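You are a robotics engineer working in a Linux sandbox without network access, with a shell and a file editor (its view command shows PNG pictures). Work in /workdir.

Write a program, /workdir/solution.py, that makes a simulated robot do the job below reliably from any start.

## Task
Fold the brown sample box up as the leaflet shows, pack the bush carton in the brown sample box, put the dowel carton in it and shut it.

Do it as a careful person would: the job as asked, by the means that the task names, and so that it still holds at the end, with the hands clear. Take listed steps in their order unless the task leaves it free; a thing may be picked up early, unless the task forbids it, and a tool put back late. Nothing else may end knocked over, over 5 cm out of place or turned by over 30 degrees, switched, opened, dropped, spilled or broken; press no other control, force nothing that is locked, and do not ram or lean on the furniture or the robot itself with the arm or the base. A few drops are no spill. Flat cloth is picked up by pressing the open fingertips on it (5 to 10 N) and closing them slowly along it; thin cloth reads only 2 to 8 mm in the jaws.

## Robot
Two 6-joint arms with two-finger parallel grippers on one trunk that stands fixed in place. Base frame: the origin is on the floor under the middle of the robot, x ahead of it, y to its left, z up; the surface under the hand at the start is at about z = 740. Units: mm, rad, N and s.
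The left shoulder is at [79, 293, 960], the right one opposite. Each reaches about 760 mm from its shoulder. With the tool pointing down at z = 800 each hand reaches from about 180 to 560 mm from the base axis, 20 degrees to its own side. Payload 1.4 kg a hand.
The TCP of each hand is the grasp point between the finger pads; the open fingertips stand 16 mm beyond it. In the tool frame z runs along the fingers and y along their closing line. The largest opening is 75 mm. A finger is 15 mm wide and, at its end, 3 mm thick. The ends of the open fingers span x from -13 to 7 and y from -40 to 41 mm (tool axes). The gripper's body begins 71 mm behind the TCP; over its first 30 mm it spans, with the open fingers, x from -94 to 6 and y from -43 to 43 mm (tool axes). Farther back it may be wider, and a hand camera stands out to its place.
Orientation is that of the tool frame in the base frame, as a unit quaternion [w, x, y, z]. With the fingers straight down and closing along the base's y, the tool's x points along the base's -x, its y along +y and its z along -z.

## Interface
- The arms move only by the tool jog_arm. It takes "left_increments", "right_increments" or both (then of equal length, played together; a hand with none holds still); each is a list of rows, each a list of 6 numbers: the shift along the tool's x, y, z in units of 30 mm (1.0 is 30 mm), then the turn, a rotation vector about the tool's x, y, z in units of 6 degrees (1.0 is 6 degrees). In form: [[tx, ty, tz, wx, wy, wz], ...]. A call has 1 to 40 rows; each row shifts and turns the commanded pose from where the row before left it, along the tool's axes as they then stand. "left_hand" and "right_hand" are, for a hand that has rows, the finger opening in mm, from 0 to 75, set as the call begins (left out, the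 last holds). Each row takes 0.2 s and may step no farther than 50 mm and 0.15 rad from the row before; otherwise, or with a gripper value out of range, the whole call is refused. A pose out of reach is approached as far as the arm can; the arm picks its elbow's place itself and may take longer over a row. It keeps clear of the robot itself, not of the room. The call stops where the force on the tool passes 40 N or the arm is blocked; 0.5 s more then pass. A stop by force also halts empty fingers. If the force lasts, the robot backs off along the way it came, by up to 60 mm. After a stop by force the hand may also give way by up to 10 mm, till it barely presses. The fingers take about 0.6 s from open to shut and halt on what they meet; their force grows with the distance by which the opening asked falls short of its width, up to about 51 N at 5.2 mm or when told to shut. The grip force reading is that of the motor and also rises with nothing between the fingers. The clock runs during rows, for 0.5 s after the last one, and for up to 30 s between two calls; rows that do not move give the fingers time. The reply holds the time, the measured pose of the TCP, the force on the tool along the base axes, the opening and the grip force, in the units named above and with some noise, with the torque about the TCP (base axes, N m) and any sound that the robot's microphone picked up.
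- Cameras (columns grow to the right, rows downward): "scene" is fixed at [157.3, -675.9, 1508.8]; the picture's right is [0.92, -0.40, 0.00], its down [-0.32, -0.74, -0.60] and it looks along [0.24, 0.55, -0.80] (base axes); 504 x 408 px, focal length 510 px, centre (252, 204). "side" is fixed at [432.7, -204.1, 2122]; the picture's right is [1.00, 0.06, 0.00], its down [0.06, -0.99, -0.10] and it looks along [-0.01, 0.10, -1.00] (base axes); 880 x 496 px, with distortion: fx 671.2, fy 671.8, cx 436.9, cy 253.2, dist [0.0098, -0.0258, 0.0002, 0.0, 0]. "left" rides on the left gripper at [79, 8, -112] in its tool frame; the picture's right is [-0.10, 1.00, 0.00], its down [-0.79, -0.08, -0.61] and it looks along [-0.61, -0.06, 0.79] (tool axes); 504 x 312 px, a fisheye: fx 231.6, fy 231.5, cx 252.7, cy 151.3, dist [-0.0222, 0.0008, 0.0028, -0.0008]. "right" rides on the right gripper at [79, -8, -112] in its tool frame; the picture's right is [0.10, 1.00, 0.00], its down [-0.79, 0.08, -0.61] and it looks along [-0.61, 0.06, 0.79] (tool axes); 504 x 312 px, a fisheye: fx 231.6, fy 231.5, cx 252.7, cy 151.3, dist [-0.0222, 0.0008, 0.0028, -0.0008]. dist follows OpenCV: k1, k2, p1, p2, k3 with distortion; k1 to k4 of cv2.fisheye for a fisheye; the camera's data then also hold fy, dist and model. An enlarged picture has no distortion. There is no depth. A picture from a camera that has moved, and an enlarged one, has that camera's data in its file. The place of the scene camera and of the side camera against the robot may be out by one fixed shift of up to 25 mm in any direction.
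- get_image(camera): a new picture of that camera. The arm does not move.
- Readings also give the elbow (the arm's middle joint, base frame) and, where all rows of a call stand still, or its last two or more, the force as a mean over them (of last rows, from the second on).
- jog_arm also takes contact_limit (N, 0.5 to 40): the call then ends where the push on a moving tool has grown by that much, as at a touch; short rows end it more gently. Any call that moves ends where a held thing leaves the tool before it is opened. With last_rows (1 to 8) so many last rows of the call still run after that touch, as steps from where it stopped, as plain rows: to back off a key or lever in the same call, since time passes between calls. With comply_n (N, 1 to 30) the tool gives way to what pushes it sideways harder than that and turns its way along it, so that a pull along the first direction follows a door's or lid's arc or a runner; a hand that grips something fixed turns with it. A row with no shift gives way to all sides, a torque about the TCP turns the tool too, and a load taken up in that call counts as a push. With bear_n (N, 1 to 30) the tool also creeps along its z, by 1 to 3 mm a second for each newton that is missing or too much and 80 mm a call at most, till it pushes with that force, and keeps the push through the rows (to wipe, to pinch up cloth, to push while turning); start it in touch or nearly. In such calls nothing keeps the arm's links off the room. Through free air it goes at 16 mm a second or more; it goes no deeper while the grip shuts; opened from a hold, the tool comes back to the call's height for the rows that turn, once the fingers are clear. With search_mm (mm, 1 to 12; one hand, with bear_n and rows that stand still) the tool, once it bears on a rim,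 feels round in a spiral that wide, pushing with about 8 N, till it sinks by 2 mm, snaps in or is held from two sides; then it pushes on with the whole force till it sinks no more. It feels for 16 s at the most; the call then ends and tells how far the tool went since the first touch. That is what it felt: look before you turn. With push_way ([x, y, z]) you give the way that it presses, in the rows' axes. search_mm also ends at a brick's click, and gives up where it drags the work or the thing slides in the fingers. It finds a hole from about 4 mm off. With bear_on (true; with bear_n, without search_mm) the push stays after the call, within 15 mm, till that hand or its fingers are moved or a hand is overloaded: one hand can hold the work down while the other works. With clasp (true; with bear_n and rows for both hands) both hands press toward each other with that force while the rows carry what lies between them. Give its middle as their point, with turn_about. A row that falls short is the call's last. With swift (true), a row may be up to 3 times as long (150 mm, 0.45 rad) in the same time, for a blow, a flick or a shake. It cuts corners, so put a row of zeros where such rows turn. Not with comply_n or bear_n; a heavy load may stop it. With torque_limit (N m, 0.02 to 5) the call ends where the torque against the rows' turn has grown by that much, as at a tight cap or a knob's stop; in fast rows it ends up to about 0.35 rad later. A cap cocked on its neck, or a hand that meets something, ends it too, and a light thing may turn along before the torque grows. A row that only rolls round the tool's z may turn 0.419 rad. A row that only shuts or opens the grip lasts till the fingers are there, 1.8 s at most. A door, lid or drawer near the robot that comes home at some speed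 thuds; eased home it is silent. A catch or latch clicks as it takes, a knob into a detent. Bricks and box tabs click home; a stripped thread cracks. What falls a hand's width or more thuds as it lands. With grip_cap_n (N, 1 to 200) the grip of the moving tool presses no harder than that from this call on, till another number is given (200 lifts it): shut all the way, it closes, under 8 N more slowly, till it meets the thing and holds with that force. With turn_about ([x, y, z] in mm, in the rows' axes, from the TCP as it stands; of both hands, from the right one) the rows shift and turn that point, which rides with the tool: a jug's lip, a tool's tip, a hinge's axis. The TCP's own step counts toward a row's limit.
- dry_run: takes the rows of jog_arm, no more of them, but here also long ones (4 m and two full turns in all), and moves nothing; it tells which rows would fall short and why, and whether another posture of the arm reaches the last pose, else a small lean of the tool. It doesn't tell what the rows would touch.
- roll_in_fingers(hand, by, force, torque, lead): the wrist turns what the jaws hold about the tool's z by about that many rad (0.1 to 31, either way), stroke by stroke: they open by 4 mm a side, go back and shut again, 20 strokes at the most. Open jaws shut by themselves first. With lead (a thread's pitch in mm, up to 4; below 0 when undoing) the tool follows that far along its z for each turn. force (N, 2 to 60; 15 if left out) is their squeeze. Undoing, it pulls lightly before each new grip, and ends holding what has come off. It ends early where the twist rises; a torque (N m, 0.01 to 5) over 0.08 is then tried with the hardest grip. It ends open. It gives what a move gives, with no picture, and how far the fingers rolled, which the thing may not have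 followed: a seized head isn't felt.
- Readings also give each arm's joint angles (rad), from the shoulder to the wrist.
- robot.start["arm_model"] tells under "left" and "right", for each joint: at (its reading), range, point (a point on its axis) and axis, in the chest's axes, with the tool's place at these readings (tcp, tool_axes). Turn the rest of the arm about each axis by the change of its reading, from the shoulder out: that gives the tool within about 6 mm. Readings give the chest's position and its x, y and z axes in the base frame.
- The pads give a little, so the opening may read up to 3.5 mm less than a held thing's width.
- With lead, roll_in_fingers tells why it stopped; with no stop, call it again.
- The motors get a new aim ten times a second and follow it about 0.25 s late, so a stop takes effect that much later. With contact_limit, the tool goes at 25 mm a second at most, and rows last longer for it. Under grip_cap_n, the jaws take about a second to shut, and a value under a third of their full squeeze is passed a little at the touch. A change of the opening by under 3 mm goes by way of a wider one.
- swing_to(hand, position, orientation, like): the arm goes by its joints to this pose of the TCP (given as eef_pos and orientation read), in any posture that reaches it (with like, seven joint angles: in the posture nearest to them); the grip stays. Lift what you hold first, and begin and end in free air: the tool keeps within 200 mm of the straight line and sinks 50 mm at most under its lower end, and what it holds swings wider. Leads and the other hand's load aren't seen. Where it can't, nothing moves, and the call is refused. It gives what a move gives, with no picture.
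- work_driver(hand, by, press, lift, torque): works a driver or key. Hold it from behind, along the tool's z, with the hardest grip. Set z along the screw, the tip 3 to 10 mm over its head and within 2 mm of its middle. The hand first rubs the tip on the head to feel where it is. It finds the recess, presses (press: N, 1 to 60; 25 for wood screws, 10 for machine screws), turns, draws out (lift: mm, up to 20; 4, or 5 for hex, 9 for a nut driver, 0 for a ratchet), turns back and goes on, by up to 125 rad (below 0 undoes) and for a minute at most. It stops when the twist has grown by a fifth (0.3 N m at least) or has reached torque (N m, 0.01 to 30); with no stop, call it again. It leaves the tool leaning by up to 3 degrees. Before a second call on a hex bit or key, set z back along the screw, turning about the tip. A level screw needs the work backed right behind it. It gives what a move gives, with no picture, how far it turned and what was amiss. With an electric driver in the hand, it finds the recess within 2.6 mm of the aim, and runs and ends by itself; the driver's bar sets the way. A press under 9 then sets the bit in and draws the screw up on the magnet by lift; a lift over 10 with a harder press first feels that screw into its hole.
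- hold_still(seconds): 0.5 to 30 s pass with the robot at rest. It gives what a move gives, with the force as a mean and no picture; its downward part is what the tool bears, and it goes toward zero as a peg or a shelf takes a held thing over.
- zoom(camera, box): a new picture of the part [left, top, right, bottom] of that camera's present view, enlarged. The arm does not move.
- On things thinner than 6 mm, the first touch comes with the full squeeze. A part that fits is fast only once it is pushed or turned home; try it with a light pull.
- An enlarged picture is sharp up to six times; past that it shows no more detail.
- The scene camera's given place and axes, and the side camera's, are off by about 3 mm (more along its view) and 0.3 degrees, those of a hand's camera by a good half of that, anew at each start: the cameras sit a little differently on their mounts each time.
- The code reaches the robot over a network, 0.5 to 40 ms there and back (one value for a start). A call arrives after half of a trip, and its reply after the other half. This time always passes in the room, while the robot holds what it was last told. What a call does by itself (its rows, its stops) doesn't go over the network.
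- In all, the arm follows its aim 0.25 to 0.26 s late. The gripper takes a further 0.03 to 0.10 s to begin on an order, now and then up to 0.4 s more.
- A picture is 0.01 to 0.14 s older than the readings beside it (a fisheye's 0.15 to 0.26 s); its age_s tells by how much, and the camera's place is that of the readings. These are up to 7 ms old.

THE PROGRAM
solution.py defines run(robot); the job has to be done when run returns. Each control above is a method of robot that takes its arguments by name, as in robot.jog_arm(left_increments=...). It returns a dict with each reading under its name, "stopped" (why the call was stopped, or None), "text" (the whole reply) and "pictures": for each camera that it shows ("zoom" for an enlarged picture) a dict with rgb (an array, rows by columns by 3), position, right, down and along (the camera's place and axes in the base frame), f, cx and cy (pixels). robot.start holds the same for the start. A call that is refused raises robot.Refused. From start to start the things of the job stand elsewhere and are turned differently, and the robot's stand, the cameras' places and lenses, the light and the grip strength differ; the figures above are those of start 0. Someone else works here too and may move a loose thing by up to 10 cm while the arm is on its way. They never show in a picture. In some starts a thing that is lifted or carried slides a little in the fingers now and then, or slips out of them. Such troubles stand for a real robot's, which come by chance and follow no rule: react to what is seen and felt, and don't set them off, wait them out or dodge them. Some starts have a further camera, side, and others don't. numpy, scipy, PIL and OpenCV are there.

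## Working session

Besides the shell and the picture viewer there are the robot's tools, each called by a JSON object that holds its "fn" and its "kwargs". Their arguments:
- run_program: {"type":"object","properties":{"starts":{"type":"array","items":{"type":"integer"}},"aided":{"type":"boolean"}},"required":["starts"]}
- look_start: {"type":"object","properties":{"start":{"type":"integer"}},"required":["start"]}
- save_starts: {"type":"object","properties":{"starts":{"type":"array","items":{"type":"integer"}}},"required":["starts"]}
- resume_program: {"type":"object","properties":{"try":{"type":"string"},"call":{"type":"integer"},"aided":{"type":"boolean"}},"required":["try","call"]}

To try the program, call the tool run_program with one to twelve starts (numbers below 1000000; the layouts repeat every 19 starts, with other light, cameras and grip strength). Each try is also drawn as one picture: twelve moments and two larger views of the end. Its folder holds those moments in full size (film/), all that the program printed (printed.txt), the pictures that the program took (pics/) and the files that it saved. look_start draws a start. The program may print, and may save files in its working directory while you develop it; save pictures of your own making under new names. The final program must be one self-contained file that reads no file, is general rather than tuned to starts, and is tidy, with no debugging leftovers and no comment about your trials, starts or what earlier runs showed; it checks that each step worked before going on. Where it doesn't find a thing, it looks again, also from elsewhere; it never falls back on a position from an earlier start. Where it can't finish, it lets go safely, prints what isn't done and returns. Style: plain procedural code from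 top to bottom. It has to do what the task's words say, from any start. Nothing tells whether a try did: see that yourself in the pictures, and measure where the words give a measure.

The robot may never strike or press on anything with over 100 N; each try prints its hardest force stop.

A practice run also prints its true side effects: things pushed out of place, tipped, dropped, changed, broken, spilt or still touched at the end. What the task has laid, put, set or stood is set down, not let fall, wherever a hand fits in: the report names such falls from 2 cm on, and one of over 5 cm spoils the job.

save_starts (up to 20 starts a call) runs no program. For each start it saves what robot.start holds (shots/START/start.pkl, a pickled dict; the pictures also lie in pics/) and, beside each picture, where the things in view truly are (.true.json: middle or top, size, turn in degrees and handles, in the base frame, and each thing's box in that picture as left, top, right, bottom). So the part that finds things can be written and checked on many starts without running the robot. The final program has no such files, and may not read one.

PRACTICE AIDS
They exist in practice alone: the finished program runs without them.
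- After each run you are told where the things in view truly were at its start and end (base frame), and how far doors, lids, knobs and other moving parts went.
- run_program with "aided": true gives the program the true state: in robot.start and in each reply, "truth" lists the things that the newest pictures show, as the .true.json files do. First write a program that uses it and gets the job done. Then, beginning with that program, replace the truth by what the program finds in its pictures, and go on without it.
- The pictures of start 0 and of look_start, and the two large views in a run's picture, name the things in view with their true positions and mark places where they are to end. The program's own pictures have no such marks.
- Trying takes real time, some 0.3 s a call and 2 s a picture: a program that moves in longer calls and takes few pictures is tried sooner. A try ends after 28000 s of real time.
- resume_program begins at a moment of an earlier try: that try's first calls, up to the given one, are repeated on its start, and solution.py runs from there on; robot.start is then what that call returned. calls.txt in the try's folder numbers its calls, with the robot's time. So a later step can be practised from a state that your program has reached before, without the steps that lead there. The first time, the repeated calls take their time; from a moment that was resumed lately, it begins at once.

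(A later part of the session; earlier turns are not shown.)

{"fn": "run_program", "kwargs": {"starts": [3,4,6,8], "aided": true}}

```text
start 3: the program ran to its end; ended at 452 s after 264 calls; force stops 0; side effects: none; picture: runs/066_start3/film.png
truly, at the start (base frame, mm): brown sample box middle [352.0, -135.0, 741.0], turned 167.0 degrees; bush carton middle [612.0, 173.0, 748.0], turned -75.0 degrees; brown sample box inside top [351.0, -136.0, 743.0], turned 167.0 degrees; dowel carton middle [439.0, 100.0, 748.0], turned -34.0 degrees; brown sample box right side middle [235.0, -109.0, 741.0], turned to -0.0 degrees (shut 90.0, open 0.0); brown sample box back wall middle [329.0, -237.0, 741.0], turned to -0.0 degrees (shut 90.0, open 0.0); brown sample box front wall middle [374.0, -33.0, 741.0], turned to -0.0 degrees (shut 90.0, open 0.0); brown sample box right back ear middle [213.0, -209.0, 741.0], turned to 0.0 degrees (shut 90.0, open 0.0); brown sample box right front ear middle [258.0, -9.0, 741.0], turned to -0.0 degrees (shut 90.0, open 0.0); brown sample box wall top middle [381.0, -3.0, 741.0], turned to -0.0 degrees (shut 90.0, open 0.0); brown sample box left side middle [468.0, -161.0, 741.0], turned to -0.0 degrees (shut 90.0, open 0.0); brown sample box inner wall middle [388.0, 27.0, 741.0], turned to -0.0 degrees (shut 90.0, open 0.0); brown sample box left back ear middle [445.0, -261.0, 741.0], turned to 0.0 degrees (shut 90.0, open 0.0); brown sample box left front ear middle [490.0, -61.0, 741.0], turned to -0.0 degrees (shut 90.0, open 0.0); brown sample box lid middle [307.0, -333.0, 741.0], turned to 0.0 degrees (shut 90.0, open 0.0); brown sample box right lid wing middle [201.0, -313.0, 741.0],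 turned to 0.0 degrees (shut 90.0, open 0.0)
truly, at the end (base frame, mm): brown sample box middle [329.0, -39.0, 742.0], turned -180.0 degrees; bush carton middle [422.0, 250.0, 748.0], turned 0.0 degrees; brown sample box inside top [329.0, -41.0, 743.0], turned -180.0 degrees; dowel carton middle [311.0, 250.0, 748.0], turned 0.0 degrees; brown sample box left side middle [448.0, -39.0, 742.0], turned to 0.0 degrees (shut 90.0, open 0.0); brown sample box left back ear middle [448.0, -141.0, 742.0], turned to 0.4 degrees (shut 90.0, open 0.0); brown sample box left front ear middle [447.0, 64.0, 742.0], turned to 0.4 degrees (shut 90.0, open 0.0); brown sample box back wall middle [329.0, -143.0, 742.0], turned to -0.0 degrees (shut 90.0, open 0.0); brown sample box front wall middle [328.0, 65.0, 742.0], turned to 0.3 degrees (shut 90.0, open 0.0); brown sample box left lid wing middle [438.0, -245.0, 742.0], turned to 0.2 degrees (shut 90.0, open 0.0); brown sample box wall top middle [328.0, 96.0, 742.0], turned to 0.2 degrees (shut 90.0, open 0.0); brown sample box lid middle [330.0, -242.0, 742.0], turned to -0.0 degrees (shut 90.0, open 0.0); brown sample box inner wall middle [328.0, 126.0, 742.0], turned to 0.1 degrees (shut 90.0, open 0.0); brown sample box right side middle [210.0, -40.0, 742.0], turned to 0.1 degrees (shut 90.0, open 0.0); brown sample box right back ear middle [210.0, -142.0, 742.0], turned to 0.2 degrees (shut 90.0, open 0.0); brown sample box right front ear middle [209.0, 63.0, 742.0], turned to 0.0 degrees (shut 90.0, open 0.0)
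truly, parts that move: brown sample box right side turns from 90 (shut) to 0 (open) degrees: -0 at the start, -0 to 0.1 on the way, 0.1 at the end; brown sample box back wall turns from 90 (shut) to 0 (open) degrees: -0 at the start, -0.1 to 0.1 on the way, -0 at the end; brown sample box front wall turns from 90 (shut) to 0 (open) degrees: -0 at the start, -0 to 0.3 on the way, 0.3 at the end; brown sample box right back ear turns from 90 (shut) to 0 (open) degrees: 0 at the start, 0 to 0.2 on the way, 0.2 at the end; brown sample box right front ear turns from 90 (shut) to 0 (open) degrees: -0 at the start, -0 to -0 on the way, 0 at the end; brown sample box wall top turns from 90 (shut) to 0 (open) degrees: -0 at the start, -0.2 to 0.2 on the way, 0.2 at the end; brown sample box left side turns from 90 (shut) to 0 (open) degrees: -0 at the start, -0.1 to 12.5 on the way, 0 at the end; brown sample box inner wall turns from 90 (shut) to 0 (open) degrees: -0 at the start, -0 to 0.2 on the way, 0.1 at the end
== find_blank True call 12 t9 [ 352 -135  167]
14 t12 carton dowel l True [438  97 146] [-1.2 -3.3  0.2]
19 t17 carton dowel l False [510  88 146] [-0.3 -3.3 -0.5]
21 t18 carton dowel l True [510  90 147] [-0.3 -1.4 -0.2]
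29 t29 carton dowel l True [446 118 147] [-1.6 -1.8 -0.1]
38 t42 carton bush l True [611 173 105] [-1.1 -0.4  0.4]
46 t56 carton bush l True [474 200 104] [-2.  -1.6 -0.7]
== park_cartons True call 53 t66 [ 352 -135  167]
56 t69 look r  [ 351 -136  167]  d[-1.1 -1.2 -0.1]  
65 t88 look r  [340 -44 180]  d[-3.4 -0.   0.1]  
== lay_out_blank True call 83 t104 [344 -44 180]
86 t114 look r  [341 -46 179]  d[-2.5 -1.1 -0.2] fside -1/0 
98 t139 look r  [338 -48 179]  d[-1.6 -3.1 -0.4] fside -1/0 
110 t154 look r  [333 -47 179]  d[-1.4 -2.  -0.4] fside -2/0 
120 t177 look r  [333 -48 179]  d[-1.  -2.5 -0.5] fside -1/0 
131 t200 look r  [331 -48 179]  d[-1.7 -2.7 -0.6] fside -1/0 
142 t225 look r  [326 -48 179]  d[-2.4 -2.  -0.8] fside -2/0 
153 t240 look r  [323 -47 179]  d[-3.5 -0.4 -0.5] fside -2/0 
165 t255 look r  [319 -48 179]  d[-3.2 -1.4 -0.6] fside -1/0 
174 t277 look r  [334 -38 180]  d[-4.7  0.7 -0.2]  
177 t282 look r  [338 -41 180]  d[-0.9 -2.2 -0.5] fside -0/0 
188 t306 look r  [338 -41 180]  d[-0.5 -2.4 -0.5] fside -1/0 
199 t329 look r  [337 -42 180]  d[-0.6 -3.  -0.6] fside -1/0 
211 t354 look r  [335 -42 180]  d[-0.7 -3.  -0.6] fside -0/0 
222 t368 look r  [332 -40 180]  d[-2.3 -1.8 -0.2] fside -0/0 
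232 t391 look r  [333 -41 180]  d[-0.9 -2.8 -0.6] fside 0/0 
243 t415 look r  [332 -41 180]  d[-1.8 -2.6 -0.6] fside -1/0 
255 t440 look r  [329 -41 180]  d[-1.5 -1.9 -0.6] fside -1/0 
== fold_sides False call 264 t452 [329 -39 180]
wall 287 near side:0 far side:0 near front ear:0 far front ear:0 near back ear:0 far back ear:0 front:0 top:0 inner:0 back:-0 lid:-0 far wing:0

start 4: the program ran to its end; ended at 419 s after 243 calls; force stops 0; side effects: none; picture: runs/066_start4/film.png
truly, at the start (base frame, mm): brown sample box middle [424.0, -219.0, 741.0], turned -177.0 degrees; bush carton middle [618.0, 111.0, 748.0], turned 9.0 degrees; brown sample box inside top [424.0, -221.0, 743.0], turned -177.0 degrees; dowel carton middle [452.0, 284.0, 748.0], turned -49.0 degrees; brown sample box front wall middle [419.0, -115.0, 741.0], turned to -0.0 degrees (shut 90.0, open 0.0); brown sample box right side middle [305.0, -225.0, 741.0], turned to -0.0 degrees (shut 90.0, open 0.0); brown sample box right front ear middle [301.0, -122.0, 741.0], turned to -0.0 degrees (shut 90.0, open 0.0); brown sample box wall top middle [418.0, -84.0, 741.0], turned to -0.0 degrees (shut 90.0, open 0.0); brown sample box inner wall middle [417.0, -54.0, 741.0], turned to -0.0 degrees (shut 90.0, open 0.0); brown sample box back wall middle [429.0, -324.0, 741.0], turned to -0.0 degrees (shut 90.0, open 0.0); brown sample box right back ear middle [310.0, -327.0, 741.0], turned to 0.0 degrees (shut 90.0, open 0.0); brown sample box left side middle [543.0, -214.0, 741.0], turned to -0.0 degrees (shut 90.0, open 0.0); brown sample box left front ear middle [538.0, -112.0, 741.0], turned to -0.0 degrees (shut 90.0, open 0.0); brown sample box left back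 ear middle [548.0, -317.0, 741.0], turned to 0.0 degrees (shut 90.0, open 0.0); brown sample box lid middle [433.0, -423.0, 741.0], turned to 0.0 degrees (shut 90.0, open 0.0); brown sample box right lid wing middle [325.0, -431.0, 741.0], turned to 0.0 degrees (shut 90.0, open 0.0)
truly, at the end (base frame, mm): brown sample box middle [331.0, -43.0, 741.0], turned -179.0 degrees; bush carton middle [310.0, 247.0, 748.0], turned 0.0 degrees; brown sample box inside top [331.0, -45.0, 743.0], turned -179.0 degrees; dowel carton middle [452.0, 284.0, 748.0], turned -49.0 degrees; brown sample box left side middle [451.0, -42.0, 742.0], turned to 0.0 degrees (shut 90.0, open 0.0); brown sample box left back ear middle [451.0, -145.0, 742.0], turned to 0.6 degrees (shut 90.0, open 0.0); brown sample box back wall middle [332.0, -148.0, 742.0], turned to 0.1 degrees (shut 90.0, open 0.0); brown sample box left front ear middle [449.0, 60.0, 742.0], turned to 0.4 degrees (shut 90.0, open 0.0); brown sample box left lid wing middle [441.0, -249.0, 742.0], turned to 0.5 degrees (shut 90.0, open 0.0); brown sample box front wall middle [330.0, 61.0, 742.0], turned to 0.3 degrees (shut 90.0, open 0.0); brown sample box wall top middle [330.0, 92.0, 742.0], turned to 0.1 degrees (shut 90.0, open 0.0); brown sample box lid middle [333.0, -247.0, 742.0], turned to -0.1 degrees (shut 90.0, open 0.0); brown sample box inner wall middle [330.0, 122.0, 742.0], turned to 0.0 degrees (shut 90.0, open 0.0); brown sample box right side middle [212.0, -45.0, 742.0], turned to 0.3 degrees (shut 90.0, open 0.0); brown sample box right back ear middle [213.0, -147.0, 742.0], turned to 0.2 degrees (shut 90.0, open 0.0); box leaflet middle [696.0, -177.0, 873.0], turned -81.0 degrees
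truly, parts that move: brown sample box front wall turns from 90 (shut) to 0 (open) degrees: -0 at the start, -0 to 0.5 on the way, 0.3 at the end; brown sample box right side turns from 90 (shut) to 0 (open) degrees: -0 at the start, -0 to 0.3 on the way, 0.3 at the end; brown sample box right front ear turns from 90 (shut) to 0 (open) degrees: -0 at the start, -0 to 0.1 on the way, 0 at the end; brown sample box wall top turns from 90 (shut) to 0 (open) degrees: -0 at the start, -0.2 to 0.3 on the way, 0.1 at the end; brown sample box inner wall turns from 90 (shut) to 0 (open) degrees: -0 at the start, -0 to 0.2 on the way, 0 at the end; brown sample box back wall turns from 90 (shut) to 0 (open) degrees: -0 at the start, -0.1 to 0.2 on the way, 0.1 at the end; brown sample box right back ear turns from 90 (shut) to 0 (open) degrees: 0 at the start, 0 to 0.3 on the way, 0.2 at the end; brown sample box left side turns from 90 (shut) to 0 (open) degrees: -0 at the start, -0 to 6.1 on the way, 0 at the end
== find_blank True call 12 t8 [ 424 -219  183]
14 t12 carton bush l True [616 113   9] [-1.6  2.4  0.1]
20 t22 carton bush l False [475 106  43] [-2.1  3.5  0.4]
22 t24 carton bush l True [473 104  44] [-3.6  1.   0.7]
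== park_cartons True call 29 t34 [ 424 -219  183]
32 t37 look r  [ 423 -222  183]  d[-1.1 -2.8 -0.1]  
41 t58 look r  [339 -54 181]  d[-3.   0.5 -0.2]  
50 t73 look r  [338 -42 180]  d[-3.   0.4 -0.3]  
== lay_out_blank True call 68 t90 [341 -42 181]
71 t99 look r  [340 -41 180]  d[-1.2  1.4 -0.3] fside -0/0 
81 t121 look r  [344 -44 180]  d[ 0.9 -2.2 -0.4] fside 0/0 
93 t137 look r  [339 -41 180]  d[-0.4  1.7 -0.6] fside -1/0 
104 t156 look r  [340 -44 181]  d[-0.2 -1.2  0.2] fside 3/0 
115 t175 look r  [338 -44 180]  d[-0.1 -0.9 -0.5] fside -0/0 
126 t199 look r  [339 -44 180]  d[-0.2 -0.8 -0.6] fside 0/0 
137 t213 look r  [335 -43 180]  d[-2.   0.9 -0.2] fside -0/0 
147 t235 look r  [336 -43 180]  d[ 0.1 -0.1 -0.4] fside 1/0 
157 t257 look r  [336 -45 180]  d[-0.6 -0.7 -0.6] fside -0/0 
167 t280 look r  [337 -44 180]  d[ 0.  -0.6 -0.7] fside 1/0 
179 t294 look r  [334 -43 180]  d[-1.4  0.6 -0.3] fside -0/0 
190 t318 look r  [335 -45 180]  d[ 0.4 -1.1 -0.4] fside 1/0 
201 t341 look r  [333 -45 180]  d[-0.1 -0.6 -0.5] fside 0/0 
212 t365 look r  [334 -45 180]  d[-0.1 -1.1 -0.4] fside 1/0 
223 t379 look r  [333 -43 180]  d[-1.5  0.1 -0.2] fside 0/0 
234 t401 look r  [332 -44 180]  d[-0.1 -0.3 -0.7] fside 2/0 
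== fold_sides False call 243 t419 [331 -43 180]
wall 263 near side:0 far side:0 far front ear:0 near back ear:0 far back ear:1 front:0 top:0 inner:0 back:0 lid:-0 far wing:0

start 6: the program ran to its end; ended at 1279 s after 752 calls; force stops 0; side effects: sample box flap is still touched; picture: runs/066_start6/film.png
truly, at the start (base frame, mm): brown sample box middle [452.0, -60.0, 741.0], turned 153.0 degrees; bush carton middle [542.0, 210.0, 748.0], turned 35.0 degrees; brown sample box inside top [452.0, -61.0, 743.0], turned 153.0 degrees; dowel carton middle [517.0, 302.0, 748.0], turned -172.0 degrees; brown sample box lid flap middle [315.0, -324.0, 741.0], turned to 0.0 degrees (shut 90.0, open 0.0); brown sample box lid middle [359.0, -240.0, 741.0], turned to 0.0 degrees (shut 90.0, open 0.0); brown sample box left lid wing middle [453.0, -293.0, 741.0], turned to 0.0 degrees (shut 90.0, open 0.0); brown sample box right lid wing middle [261.0, -193.0, 741.0], turned to 0.0 degrees (shut 90.0, open 0.0); brown sample box back wall middle [404.0, -152.0, 741.0], turned to -0.0 degrees (shut 90.0, open 0.0); brown sample box left back ear middle [511.0, -205.0, 741.0], turned to 0.0 degrees (shut 90.0, open 0.0); brown sample box right back ear middle [299.0, -96.0, 741.0], turned to 0.0 degrees (shut 90.0, open 0.0)
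truly, at the end (base frame, mm): brown sample box middle [375.0, -59.0, 741.0], turned 177.0 degrees; bush carton middle [406.0, -62.0, 751.0], turned -92.0 degrees; brown sample box inside top [375.0, -60.0, 743.0], turned 177.0 degrees; dowel carton middle [340.0, -57.0, 751.0], turned 88.0 degrees; brown sample box wall top middle [378.0, 15.0, 797.0], turned to 74.7 degrees (shut 90.0, open 0.0); brown sample box front wall middle [378.0, 18.0, 769.0], turned to 89.7 degrees (shut 90.0, open 0.0); brown sample box inner wall middle [378.0, 11.0, 771.0], turned to 104.2 degrees (shut 90.0, open 0.0); brown sample box right front ear middle [316.0, 18.0, 769.0], turned to 89.6 degrees (shut 90.0, open 0.0); brown sample box left front ear middle [441.0, 12.0, 769.0], turned to 89.6 degrees (shut 90.0, open 0.0); brown sample box lid flap middle [378.0, 6.0, 855.0], turned to 54.8 degrees (shut 90.0, open 0.0); brown sample box lid middle [374.0, -78.0, 831.0], turned to 66.7 degrees (shut 90.0, open 0.0); brown sample box right side middle [283.0, -54.0, 769.0], turned to 89.1 degrees (shut 90.0, open 0.0); brown sample box right lid wing middle [288.0, -61.0, 814.0], turned to 91.3 degrees (shut 90.0, open 0.0); brown sample box left side middle [467.0, -63.0, 769.0], turned to 89.1 degrees (shut 90.0, open 0.0); brown sample box left lid wing middle [462.0, -68.0, 814.0], turned to 88.0 degrees (shut 90.0, open 0.0); brown sample box back wall middle [371.0, -138.0, 769.0], turned to 84.5 degrees (shut 90.0, open 0.0)
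truly, parts that move: brown sample box lid flap turns from 90 (shut) to 0 (open) degrees: 0 at the start, 0 to 111.9 on the way, 54.8 at the end; brown sample box lid turns from 90 (shut) to 0 (open) degrees: 0 at the start, -2.1 to 87.4 on the way, 66.7 at the end; brown sample box left lid wing turns from 90 (shut) to 0 (open) degrees: 0 at the start, 0 to 150.1 on the way, 88 at the end; brown sample box right lid wing turns from 90 (shut) to 0 (open) degrees: 0 at the start, 0 to 155.3 on the way, 91.3 at the end; brown sample box back wall turns from 90 (shut) to 0 (open) degrees: -0 at the start, -1.1 to 90.5 on the way, 84.5 at the end; brown sample box left back ear turns from 90 (shut) to 0 (open) degrees: 0 at the start, -14.5 to 152.2 on the way, 89.2 at the end; brown sample box right back ear turns from 90 (shut) to 0 (open) degrees: 0 at the start, -5.7 to 149.7 on the way, 89.2 at the end; brown sample box right front ear turns from 90 (shut) to 0 (open) degrees: -0 at the start, -5.7 to 136.9 on the way, 89.6 at the end
29] ['attempt', 'lift'] stopped in row 3 (right hand): the held thing left the tool; the commanded pose is now the measured one
634 t1068 look r  [377 -23 177]  d[-1.3 -0.6  0.1] nbear 93/87 top 66/80 flap 42/44 
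  [638] ['raise_panel', 'attempt'] stopped in row 1 (right hand): the held thing left the tool; the commanded pose is now the measured one
  [641] ['attempt', 'lift'] stopped in row 1 (right hand): the held thing left the tool; the commanded pose is now the measured one
  [646] ['attempt', 'lift'] stopped in row 3 (right hand): the held thing left the tool; the commanded pose is now the measured one
  [647] ['attempt', 'lift'] stopped in row 2 (right hand): the held thing left the tool; the commanded pose is now the measured one
  [648] ['attempt', 'lift'] stopped in row 2 (right hand): the held thing left the tool; the commanded pose is now the measured one
653 t1094 look r  [372 -26 176]  d[-1.5 -0.3  0. ] nbear 93/87 top 66/80 flap 57/58 
== crease_lid True call 653 t1094 [373 -26 176]
656 t1098 look l  [372 -27 176]  d[-0.6 -0.4 -0.1] nbear 93/87 top 66/80 back 0/nan nwing 106/92 
671 t1132 look l  [375 -22 176]  d[ 0.4  0.4 -0.2] nbear 93/88 top 66/78 back 38/nan nwing 99/92 
== raise_back True call 671 t1132 [374 -23 177]
673 t1134 carton bush l True [311 252   1] [-0.2  3.2  0.7]
679 t1144 look l False [375 -22 176]  d[ 0.3  0.4 -0.3] nbear 93/88 top 66/78 
682 t1150 look r  [374 -19 177]  d[-0.8  3.2  0.1] nbear 93/88 top 66/78 nwing 99/92 
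689 t1162 carton bush l True [406 -27 267] [0.5 0.7 0. ]
== pack_bush True call 689 t1162 [374 -23 177]
691 t1166 carton dowel l True [455 372  -7] [-1.7  4.  -0.1]
697 t1176 look l False [374 -19 177]  d[-0.9  3.2  0.1] nbear 93/88 top 66/78 nwing 99/92 
700 t1183 look r  [374 -20 177]  d[-0.1  2.9  0.2] nbear 93/88 top 66/78 nwing 99/92 
707 t1195 carton dowel l True [339 -24 266] [-1.4 -2.1 -0.7]
== pack_dowel True call 707 t1195 [374 -23 177]
710 t1201 look l False [374 -20 177]  d[-0.1  2.8  0.2] nbear 93/88 top 66/78 back 37/nan lid 0/0 nwing 99/92 
713 t1207 look r  [375 -19 177]  d[0.2 4.  0.1] nbear 93/88 top 65/78 back 36/38 lid 1/0 nwing 99/92 
723 t1232 look l  [371 -21 176]  d[-3.5 -0.1 -0.4] top 65/76 lid 52/54 nwing 99/92 flap 52/53 
733 t1244 look l  [373 -16 177]  d[-2.2  4.3  0.4] top 65/76 lid 60/63 nwing 99/92 flap 43/90 
748 t1271 look l  [373 -21 176]  d[-2.   1.  -0.3] top 65/76 back 85/84 lid 61/63 nwing 99/92 flap 90/37 
swing_lid: the front wall is not in the fingers
ABORT 752

start 8: the program ran to its end; ended at 826 s after 501 calls; force stops 0; side effects: none; picture: runs/066_start8/film.png
truly, at the start (base frame, mm): brown sample box middle [356.0, -63.0, 741.0], turned -163.0 degrees; bush carton middle [461.0, 337.0, 748.0], turned 80.0 degrees; brown sample box inside top [356.0, -65.0, 743.0], turned -163.0 degrees; dowel carton middle [468.0, 195.0, 748.0], turned -1.0 degrees; brown sample box inner wall middle [308.0, 95.0, 741.0], turned to -0.0 degrees (shut 90.0, open 0.0); brown sample box right side middle [242.0, -98.0, 741.0], turned to -0.0 degrees (shut 90.0, open 0.0); brown sample box right front ear middle [212.0, 1.0, 741.0], turned to -0.0 degrees (shut 90.0, open 0.0); brown sample box wall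 top middle [317.0, 66.0, 741.0], turned to -0.0 degrees (shut 90.0, open 0.0); brown sample box front wall middle [326.0, 36.0, 741.0], turned to -0.0 degrees (shut 90.0, open 0.0); brown sample box left front ear middle [440.0, 69.0, 741.0], turned to -0.0 degrees (shut 90.0, open 0.0); brown sample box right back ear middle [271.0, -196.0, 741.0], turned to 0.0 degrees (shut 90.0, open 0.0); brown sample box back wall middle [386.0, -163.0, 741.0], turned to -0.0 degrees (shut 90.0, open 0.0); brown sample box left side middle [470.0, -29.0, 741.0], turned to -0.0 degrees (shut 90.0, open 0.0); brown sample box right lid wing middle [311.0, -292.0, 741.0], turned to 0.0 degrees (shut 90.0, open 0.0); brown sample box left back ear middle [499.0, -128.0, 741.0], turned to 0.0 degrees (shut 90.0, open 0.0); brown sample box lid middle [414.0, -258.0, 741.0], turned to 0.0 degrees (shut 90.0, open 0.0)
truly, at the end (base frame, mm): brown sample box middle [367.0, -21.0, 742.0], turned 176.0 degrees; bush carton middle [461.0, 337.0, 748.0], turned 80.0 degrees; brown sample box inside top [366.0, -23.0, 743.0], turned 176.0 degrees; dowel carton middle [307.0, 252.0, 748.0], turned 1.0 degrees; brown sample box left lid wing middle [458.0, -235.0, 749.0], turned to 20.6 degrees (shut 90.0, open 0.0); brown sample box lid middle [352.0, -224.0, 741.0], turned to 0.1 degrees (shut 90.0, open 0.0); brown sample box lid flap middle [345.0, -318.0, 742.0], turned to 0.3 degrees (shut 90.0, open 0.0); brown sample box left back ear middle [424.0, -99.0, 770.0], turned to 89.6 degrees (shut 90.0, open 0.0); brown sample box back wall middle [359.0, -125.0, 742.0], turned to -0.2 degrees (shut 90.0, open 0.0); brown sample box left side middle [458.0, -28.0, 769.0], turned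 to 88.8 degrees (shut 90.0, open 0.0); brown sample box right back ear middle [299.0, -91.0, 770.0], turned to 87.7 degrees (shut 90.0, open 0.0); brown sample box right lid wing middle [244.0, -220.0, 742.0], turned to 0.2 degrees (shut 90.0, open 0.0); box leaflet middle [684.0, -104.0, 873.0], turned -100.0 degrees; brown sample box right side middle [275.0, -15.0, 769.0], turned to 88.7 degrees (shut 90.0, open 0.0); brown sample box left front ear middle [434.0, 47.0, 770.0], turned to 89.6 degrees (shut 90.0, open 0.0); brown sample box wall top middle [372.0, 52.0, 797.0], turned to 79.0 degrees (shut 90.0, open 0.0)
truly, parts that move: brown sample box inner wall turns from 90 (shut) to 0 (open) degrees: -0 at the start, -0.1 to 124 on the way, 100.1 at the end; brown sample box right side turns from 90 (shut) to 0 (open) degrees: -0 at the start, -0 to 140.3 on the way, 88.7 at the end; brown sample box right front ear turns from 90 (shut) to 0 (open) degrees: -0 at the start, -8.4 to 136.8 on the way, 89.6 at the end; brown sample box wall top turns from 90 (shut) to 0 (open) degrees: -0 at the start, -0.9 to 79.9 on the way, 79 at the end; brown sample box front wall turns from 90 (shut) to 0 (open) degrees: -0 at the start, -2.5 to 90.8 on the way, 89.6 at the end; brown sample box left front ear turns from 90 (shut) to 0 (open) degrees: -0 at the start, -13.5 to 138.8 on the way, 89.6 at the end; brown sample box right back ear turns from 90 (shut) to 0 (open) degrees: 0 at the start, -8.5 to 149.8 on the way, 87.7 at the end; brown sample box back wall turns from 90 (shut) to 0 (open) degrees: -0 at the start, -1.5 to 0.7 on the way, -0.2 at the end
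pped in row 4 (right hand): the held thing left the tool; the commanded pose is now the measured one
210 t354 look r  [374 -23 176]  d[-2.4 -2.6  0.2] nbear 93/88 fbear 91/90 
213 t361 look l  [380 -24 176]  d[ 3.5 -3.5  0.1] nbear 93/88 inne 1/0 
227 t381 look l  [377 -21 176]  d[ 0.9 -3.1 -0. ] nbear 93/88 inne 14/16 
241 t401 look l  [377 -21 176]  d[ 1.3 -4.7 -0. ] nbear 93/88 inne 25/27 
255 t421 look l  [377 -17 176]  d[ 0.8 -3.8 -0.1] nbear 93/88 inne 34/35 
258 t425 look l  [374 -18 175]  d[-2.  -4.7 -0.3] nfear 0/0 ffear -2/-1 nbear 93/88 
271 t462 look l  [374 -17 175]  d[-1.6 -3.9 -0.6] nfear 82/78 ffear -2/-1 nbear 93/88 
  [277] ['fold', 'fold_ear'] stopped in row 3 (left hand): the held thing left the tool; the commanded pose is now the measured one
285 t493 look l  [373 -19 176]  d[-3.  -4.4 -0.8] nfear 81/78 ffear 81/82 nbear 93/88 
== fold_ears True call 285 t493 [376 -14 177]
  [310] ['attempt', 'roll_front'] heard: click, click
317 t560 look l  [375 -18 176]  d[-0.8 -4.6 -0.4] nbear 93/88 fron 88/90 
== fold_front True call 317 t560 [376 -14 176]
320 t568 look r  [376 -17 176]  d[ 0.  -2.7 -0.3] nbear 93/88 fwing 1/0 
331 t583 look r  [377 -18 176]  d[ 0.5 -3.9 -0.5] nbear 93/88 fwing 2/0 
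342 t598 look r  [376 -17 176]  d[ 0.2 -3.3  0. ] nbear 93/88 fwing -1/0 
353 t612 look r  [377 -18 175]  d[ 0.5 -4.  -0.3] nbear 93/88 fwing 2/0 
364 t627 look r  [378 -18 175]  d[ 0.7 -3.7 -0.6] nbear 93/88 fwing 2/0 
375 t642 look r  [380 -19 175]  d[ 3.1 -4.3 -0.9] nbear 93/88 fwing -0/0 
387 t656 look r  [376 -17 174]  d[-1.  -3.2 -0.1] nbear 93/88 fwing 1/0 
398 t670 look r  [377 -18 173]  d[ 1.  -4.6 -0.3] nbear 93/88 fwing 1/0 
409 t694 look r  [377 -18 173]  d[ 1.5 -4.7 -1. ] nbear 93/88 fwing 0/0 
420 t708 look r  [376 -17 172]  d[ 0.6 -3.7 -0.7] nbear 93/88 fwing 1/0 
431 t722 look r  [375 -16 172]  d[ 0.6 -3.5 -0.4] nbear 93/88 fwing 2/0 
442 t736 look r  [375 -16 172]  d[ 0.8 -4.8 -0.5] nbear 93/88 fwing 1/0 
452 t756 look r  [366 -24 176]  d[-1.1 -3.1 -0.6] nbear 93/88 
455 t763 look r  [368 -25 176]  d[ 0.8 -3.8 -0.8] nbear 93/88 fwing 1/0 
466 t777 look r  [368 -26 176]  d[ 0.6 -3.9 -0.3] nbear 93/88 fwing 1/0 
477 t792 look r  [368 -26 176]  d[ 1.5 -4.5 -0.4] nbear 93/88 fwing 0/0 
488 t805 look r  [366 -25 175]  d[-0.3 -3.5 -0.5] nbear 93/88 fwing -0/0 
== crease_lid False call 501 t826 [367 -21 176]
wall 568 near side:89 far side:89 far front ear:90 near back ear:88 far back ear:90 top:79 back:-0 lid:0 near wing:0 far wing:21 flap:0
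```

```bash
cd /workdir; ls dev dev/parts runs | tail -80; wc -l dev/parts/*.py
```

```text
004_start0
005_start0
006_start0
007_start0
008_start0
009_start0
010_start0
011_start0
012_start0
013_start0
014_start0
015_start0
016_start0
017_start0
018_start0
019_start0
020_start0
021_start0
022_start0
023_start0
024_start0
025_start0
026_start0
027_start0
028_start0
029_start0
030_start0
031_start0
032_start0
033_start0
034_start0
035_start0
036_start0
037_start0
038_start0
039_start0
040_start0
041_start0
042_start0
043_start0
044_start0
045_start0
046_start0
047_start0
048_start0
049_start0
050_start0
051_start0
052_start0
053_start0
054_start0
055_start0
056_start0
057_start0
058_start0
059_start0
060_start0
061_start0
062_start0
062_start1
062_start15
062_start2
062_start5
062_start7
063_start1
063_start15
063_start5
063_start7
064_start15
064_start2
064_start7
064_start9
065_start15
065_start2
065_start7
065_start9
066_start3
066_start4
066_start6
066_start8
  433 dev/parts/a_base.py
  232 dev/parts/b_vision.py
  359 dev/parts/c_setup.py
  293 dev/parts/d_fold.py
  183 dev/parts/e_shut.py
    6 dev/parts/z_run.py
 1506 total
```

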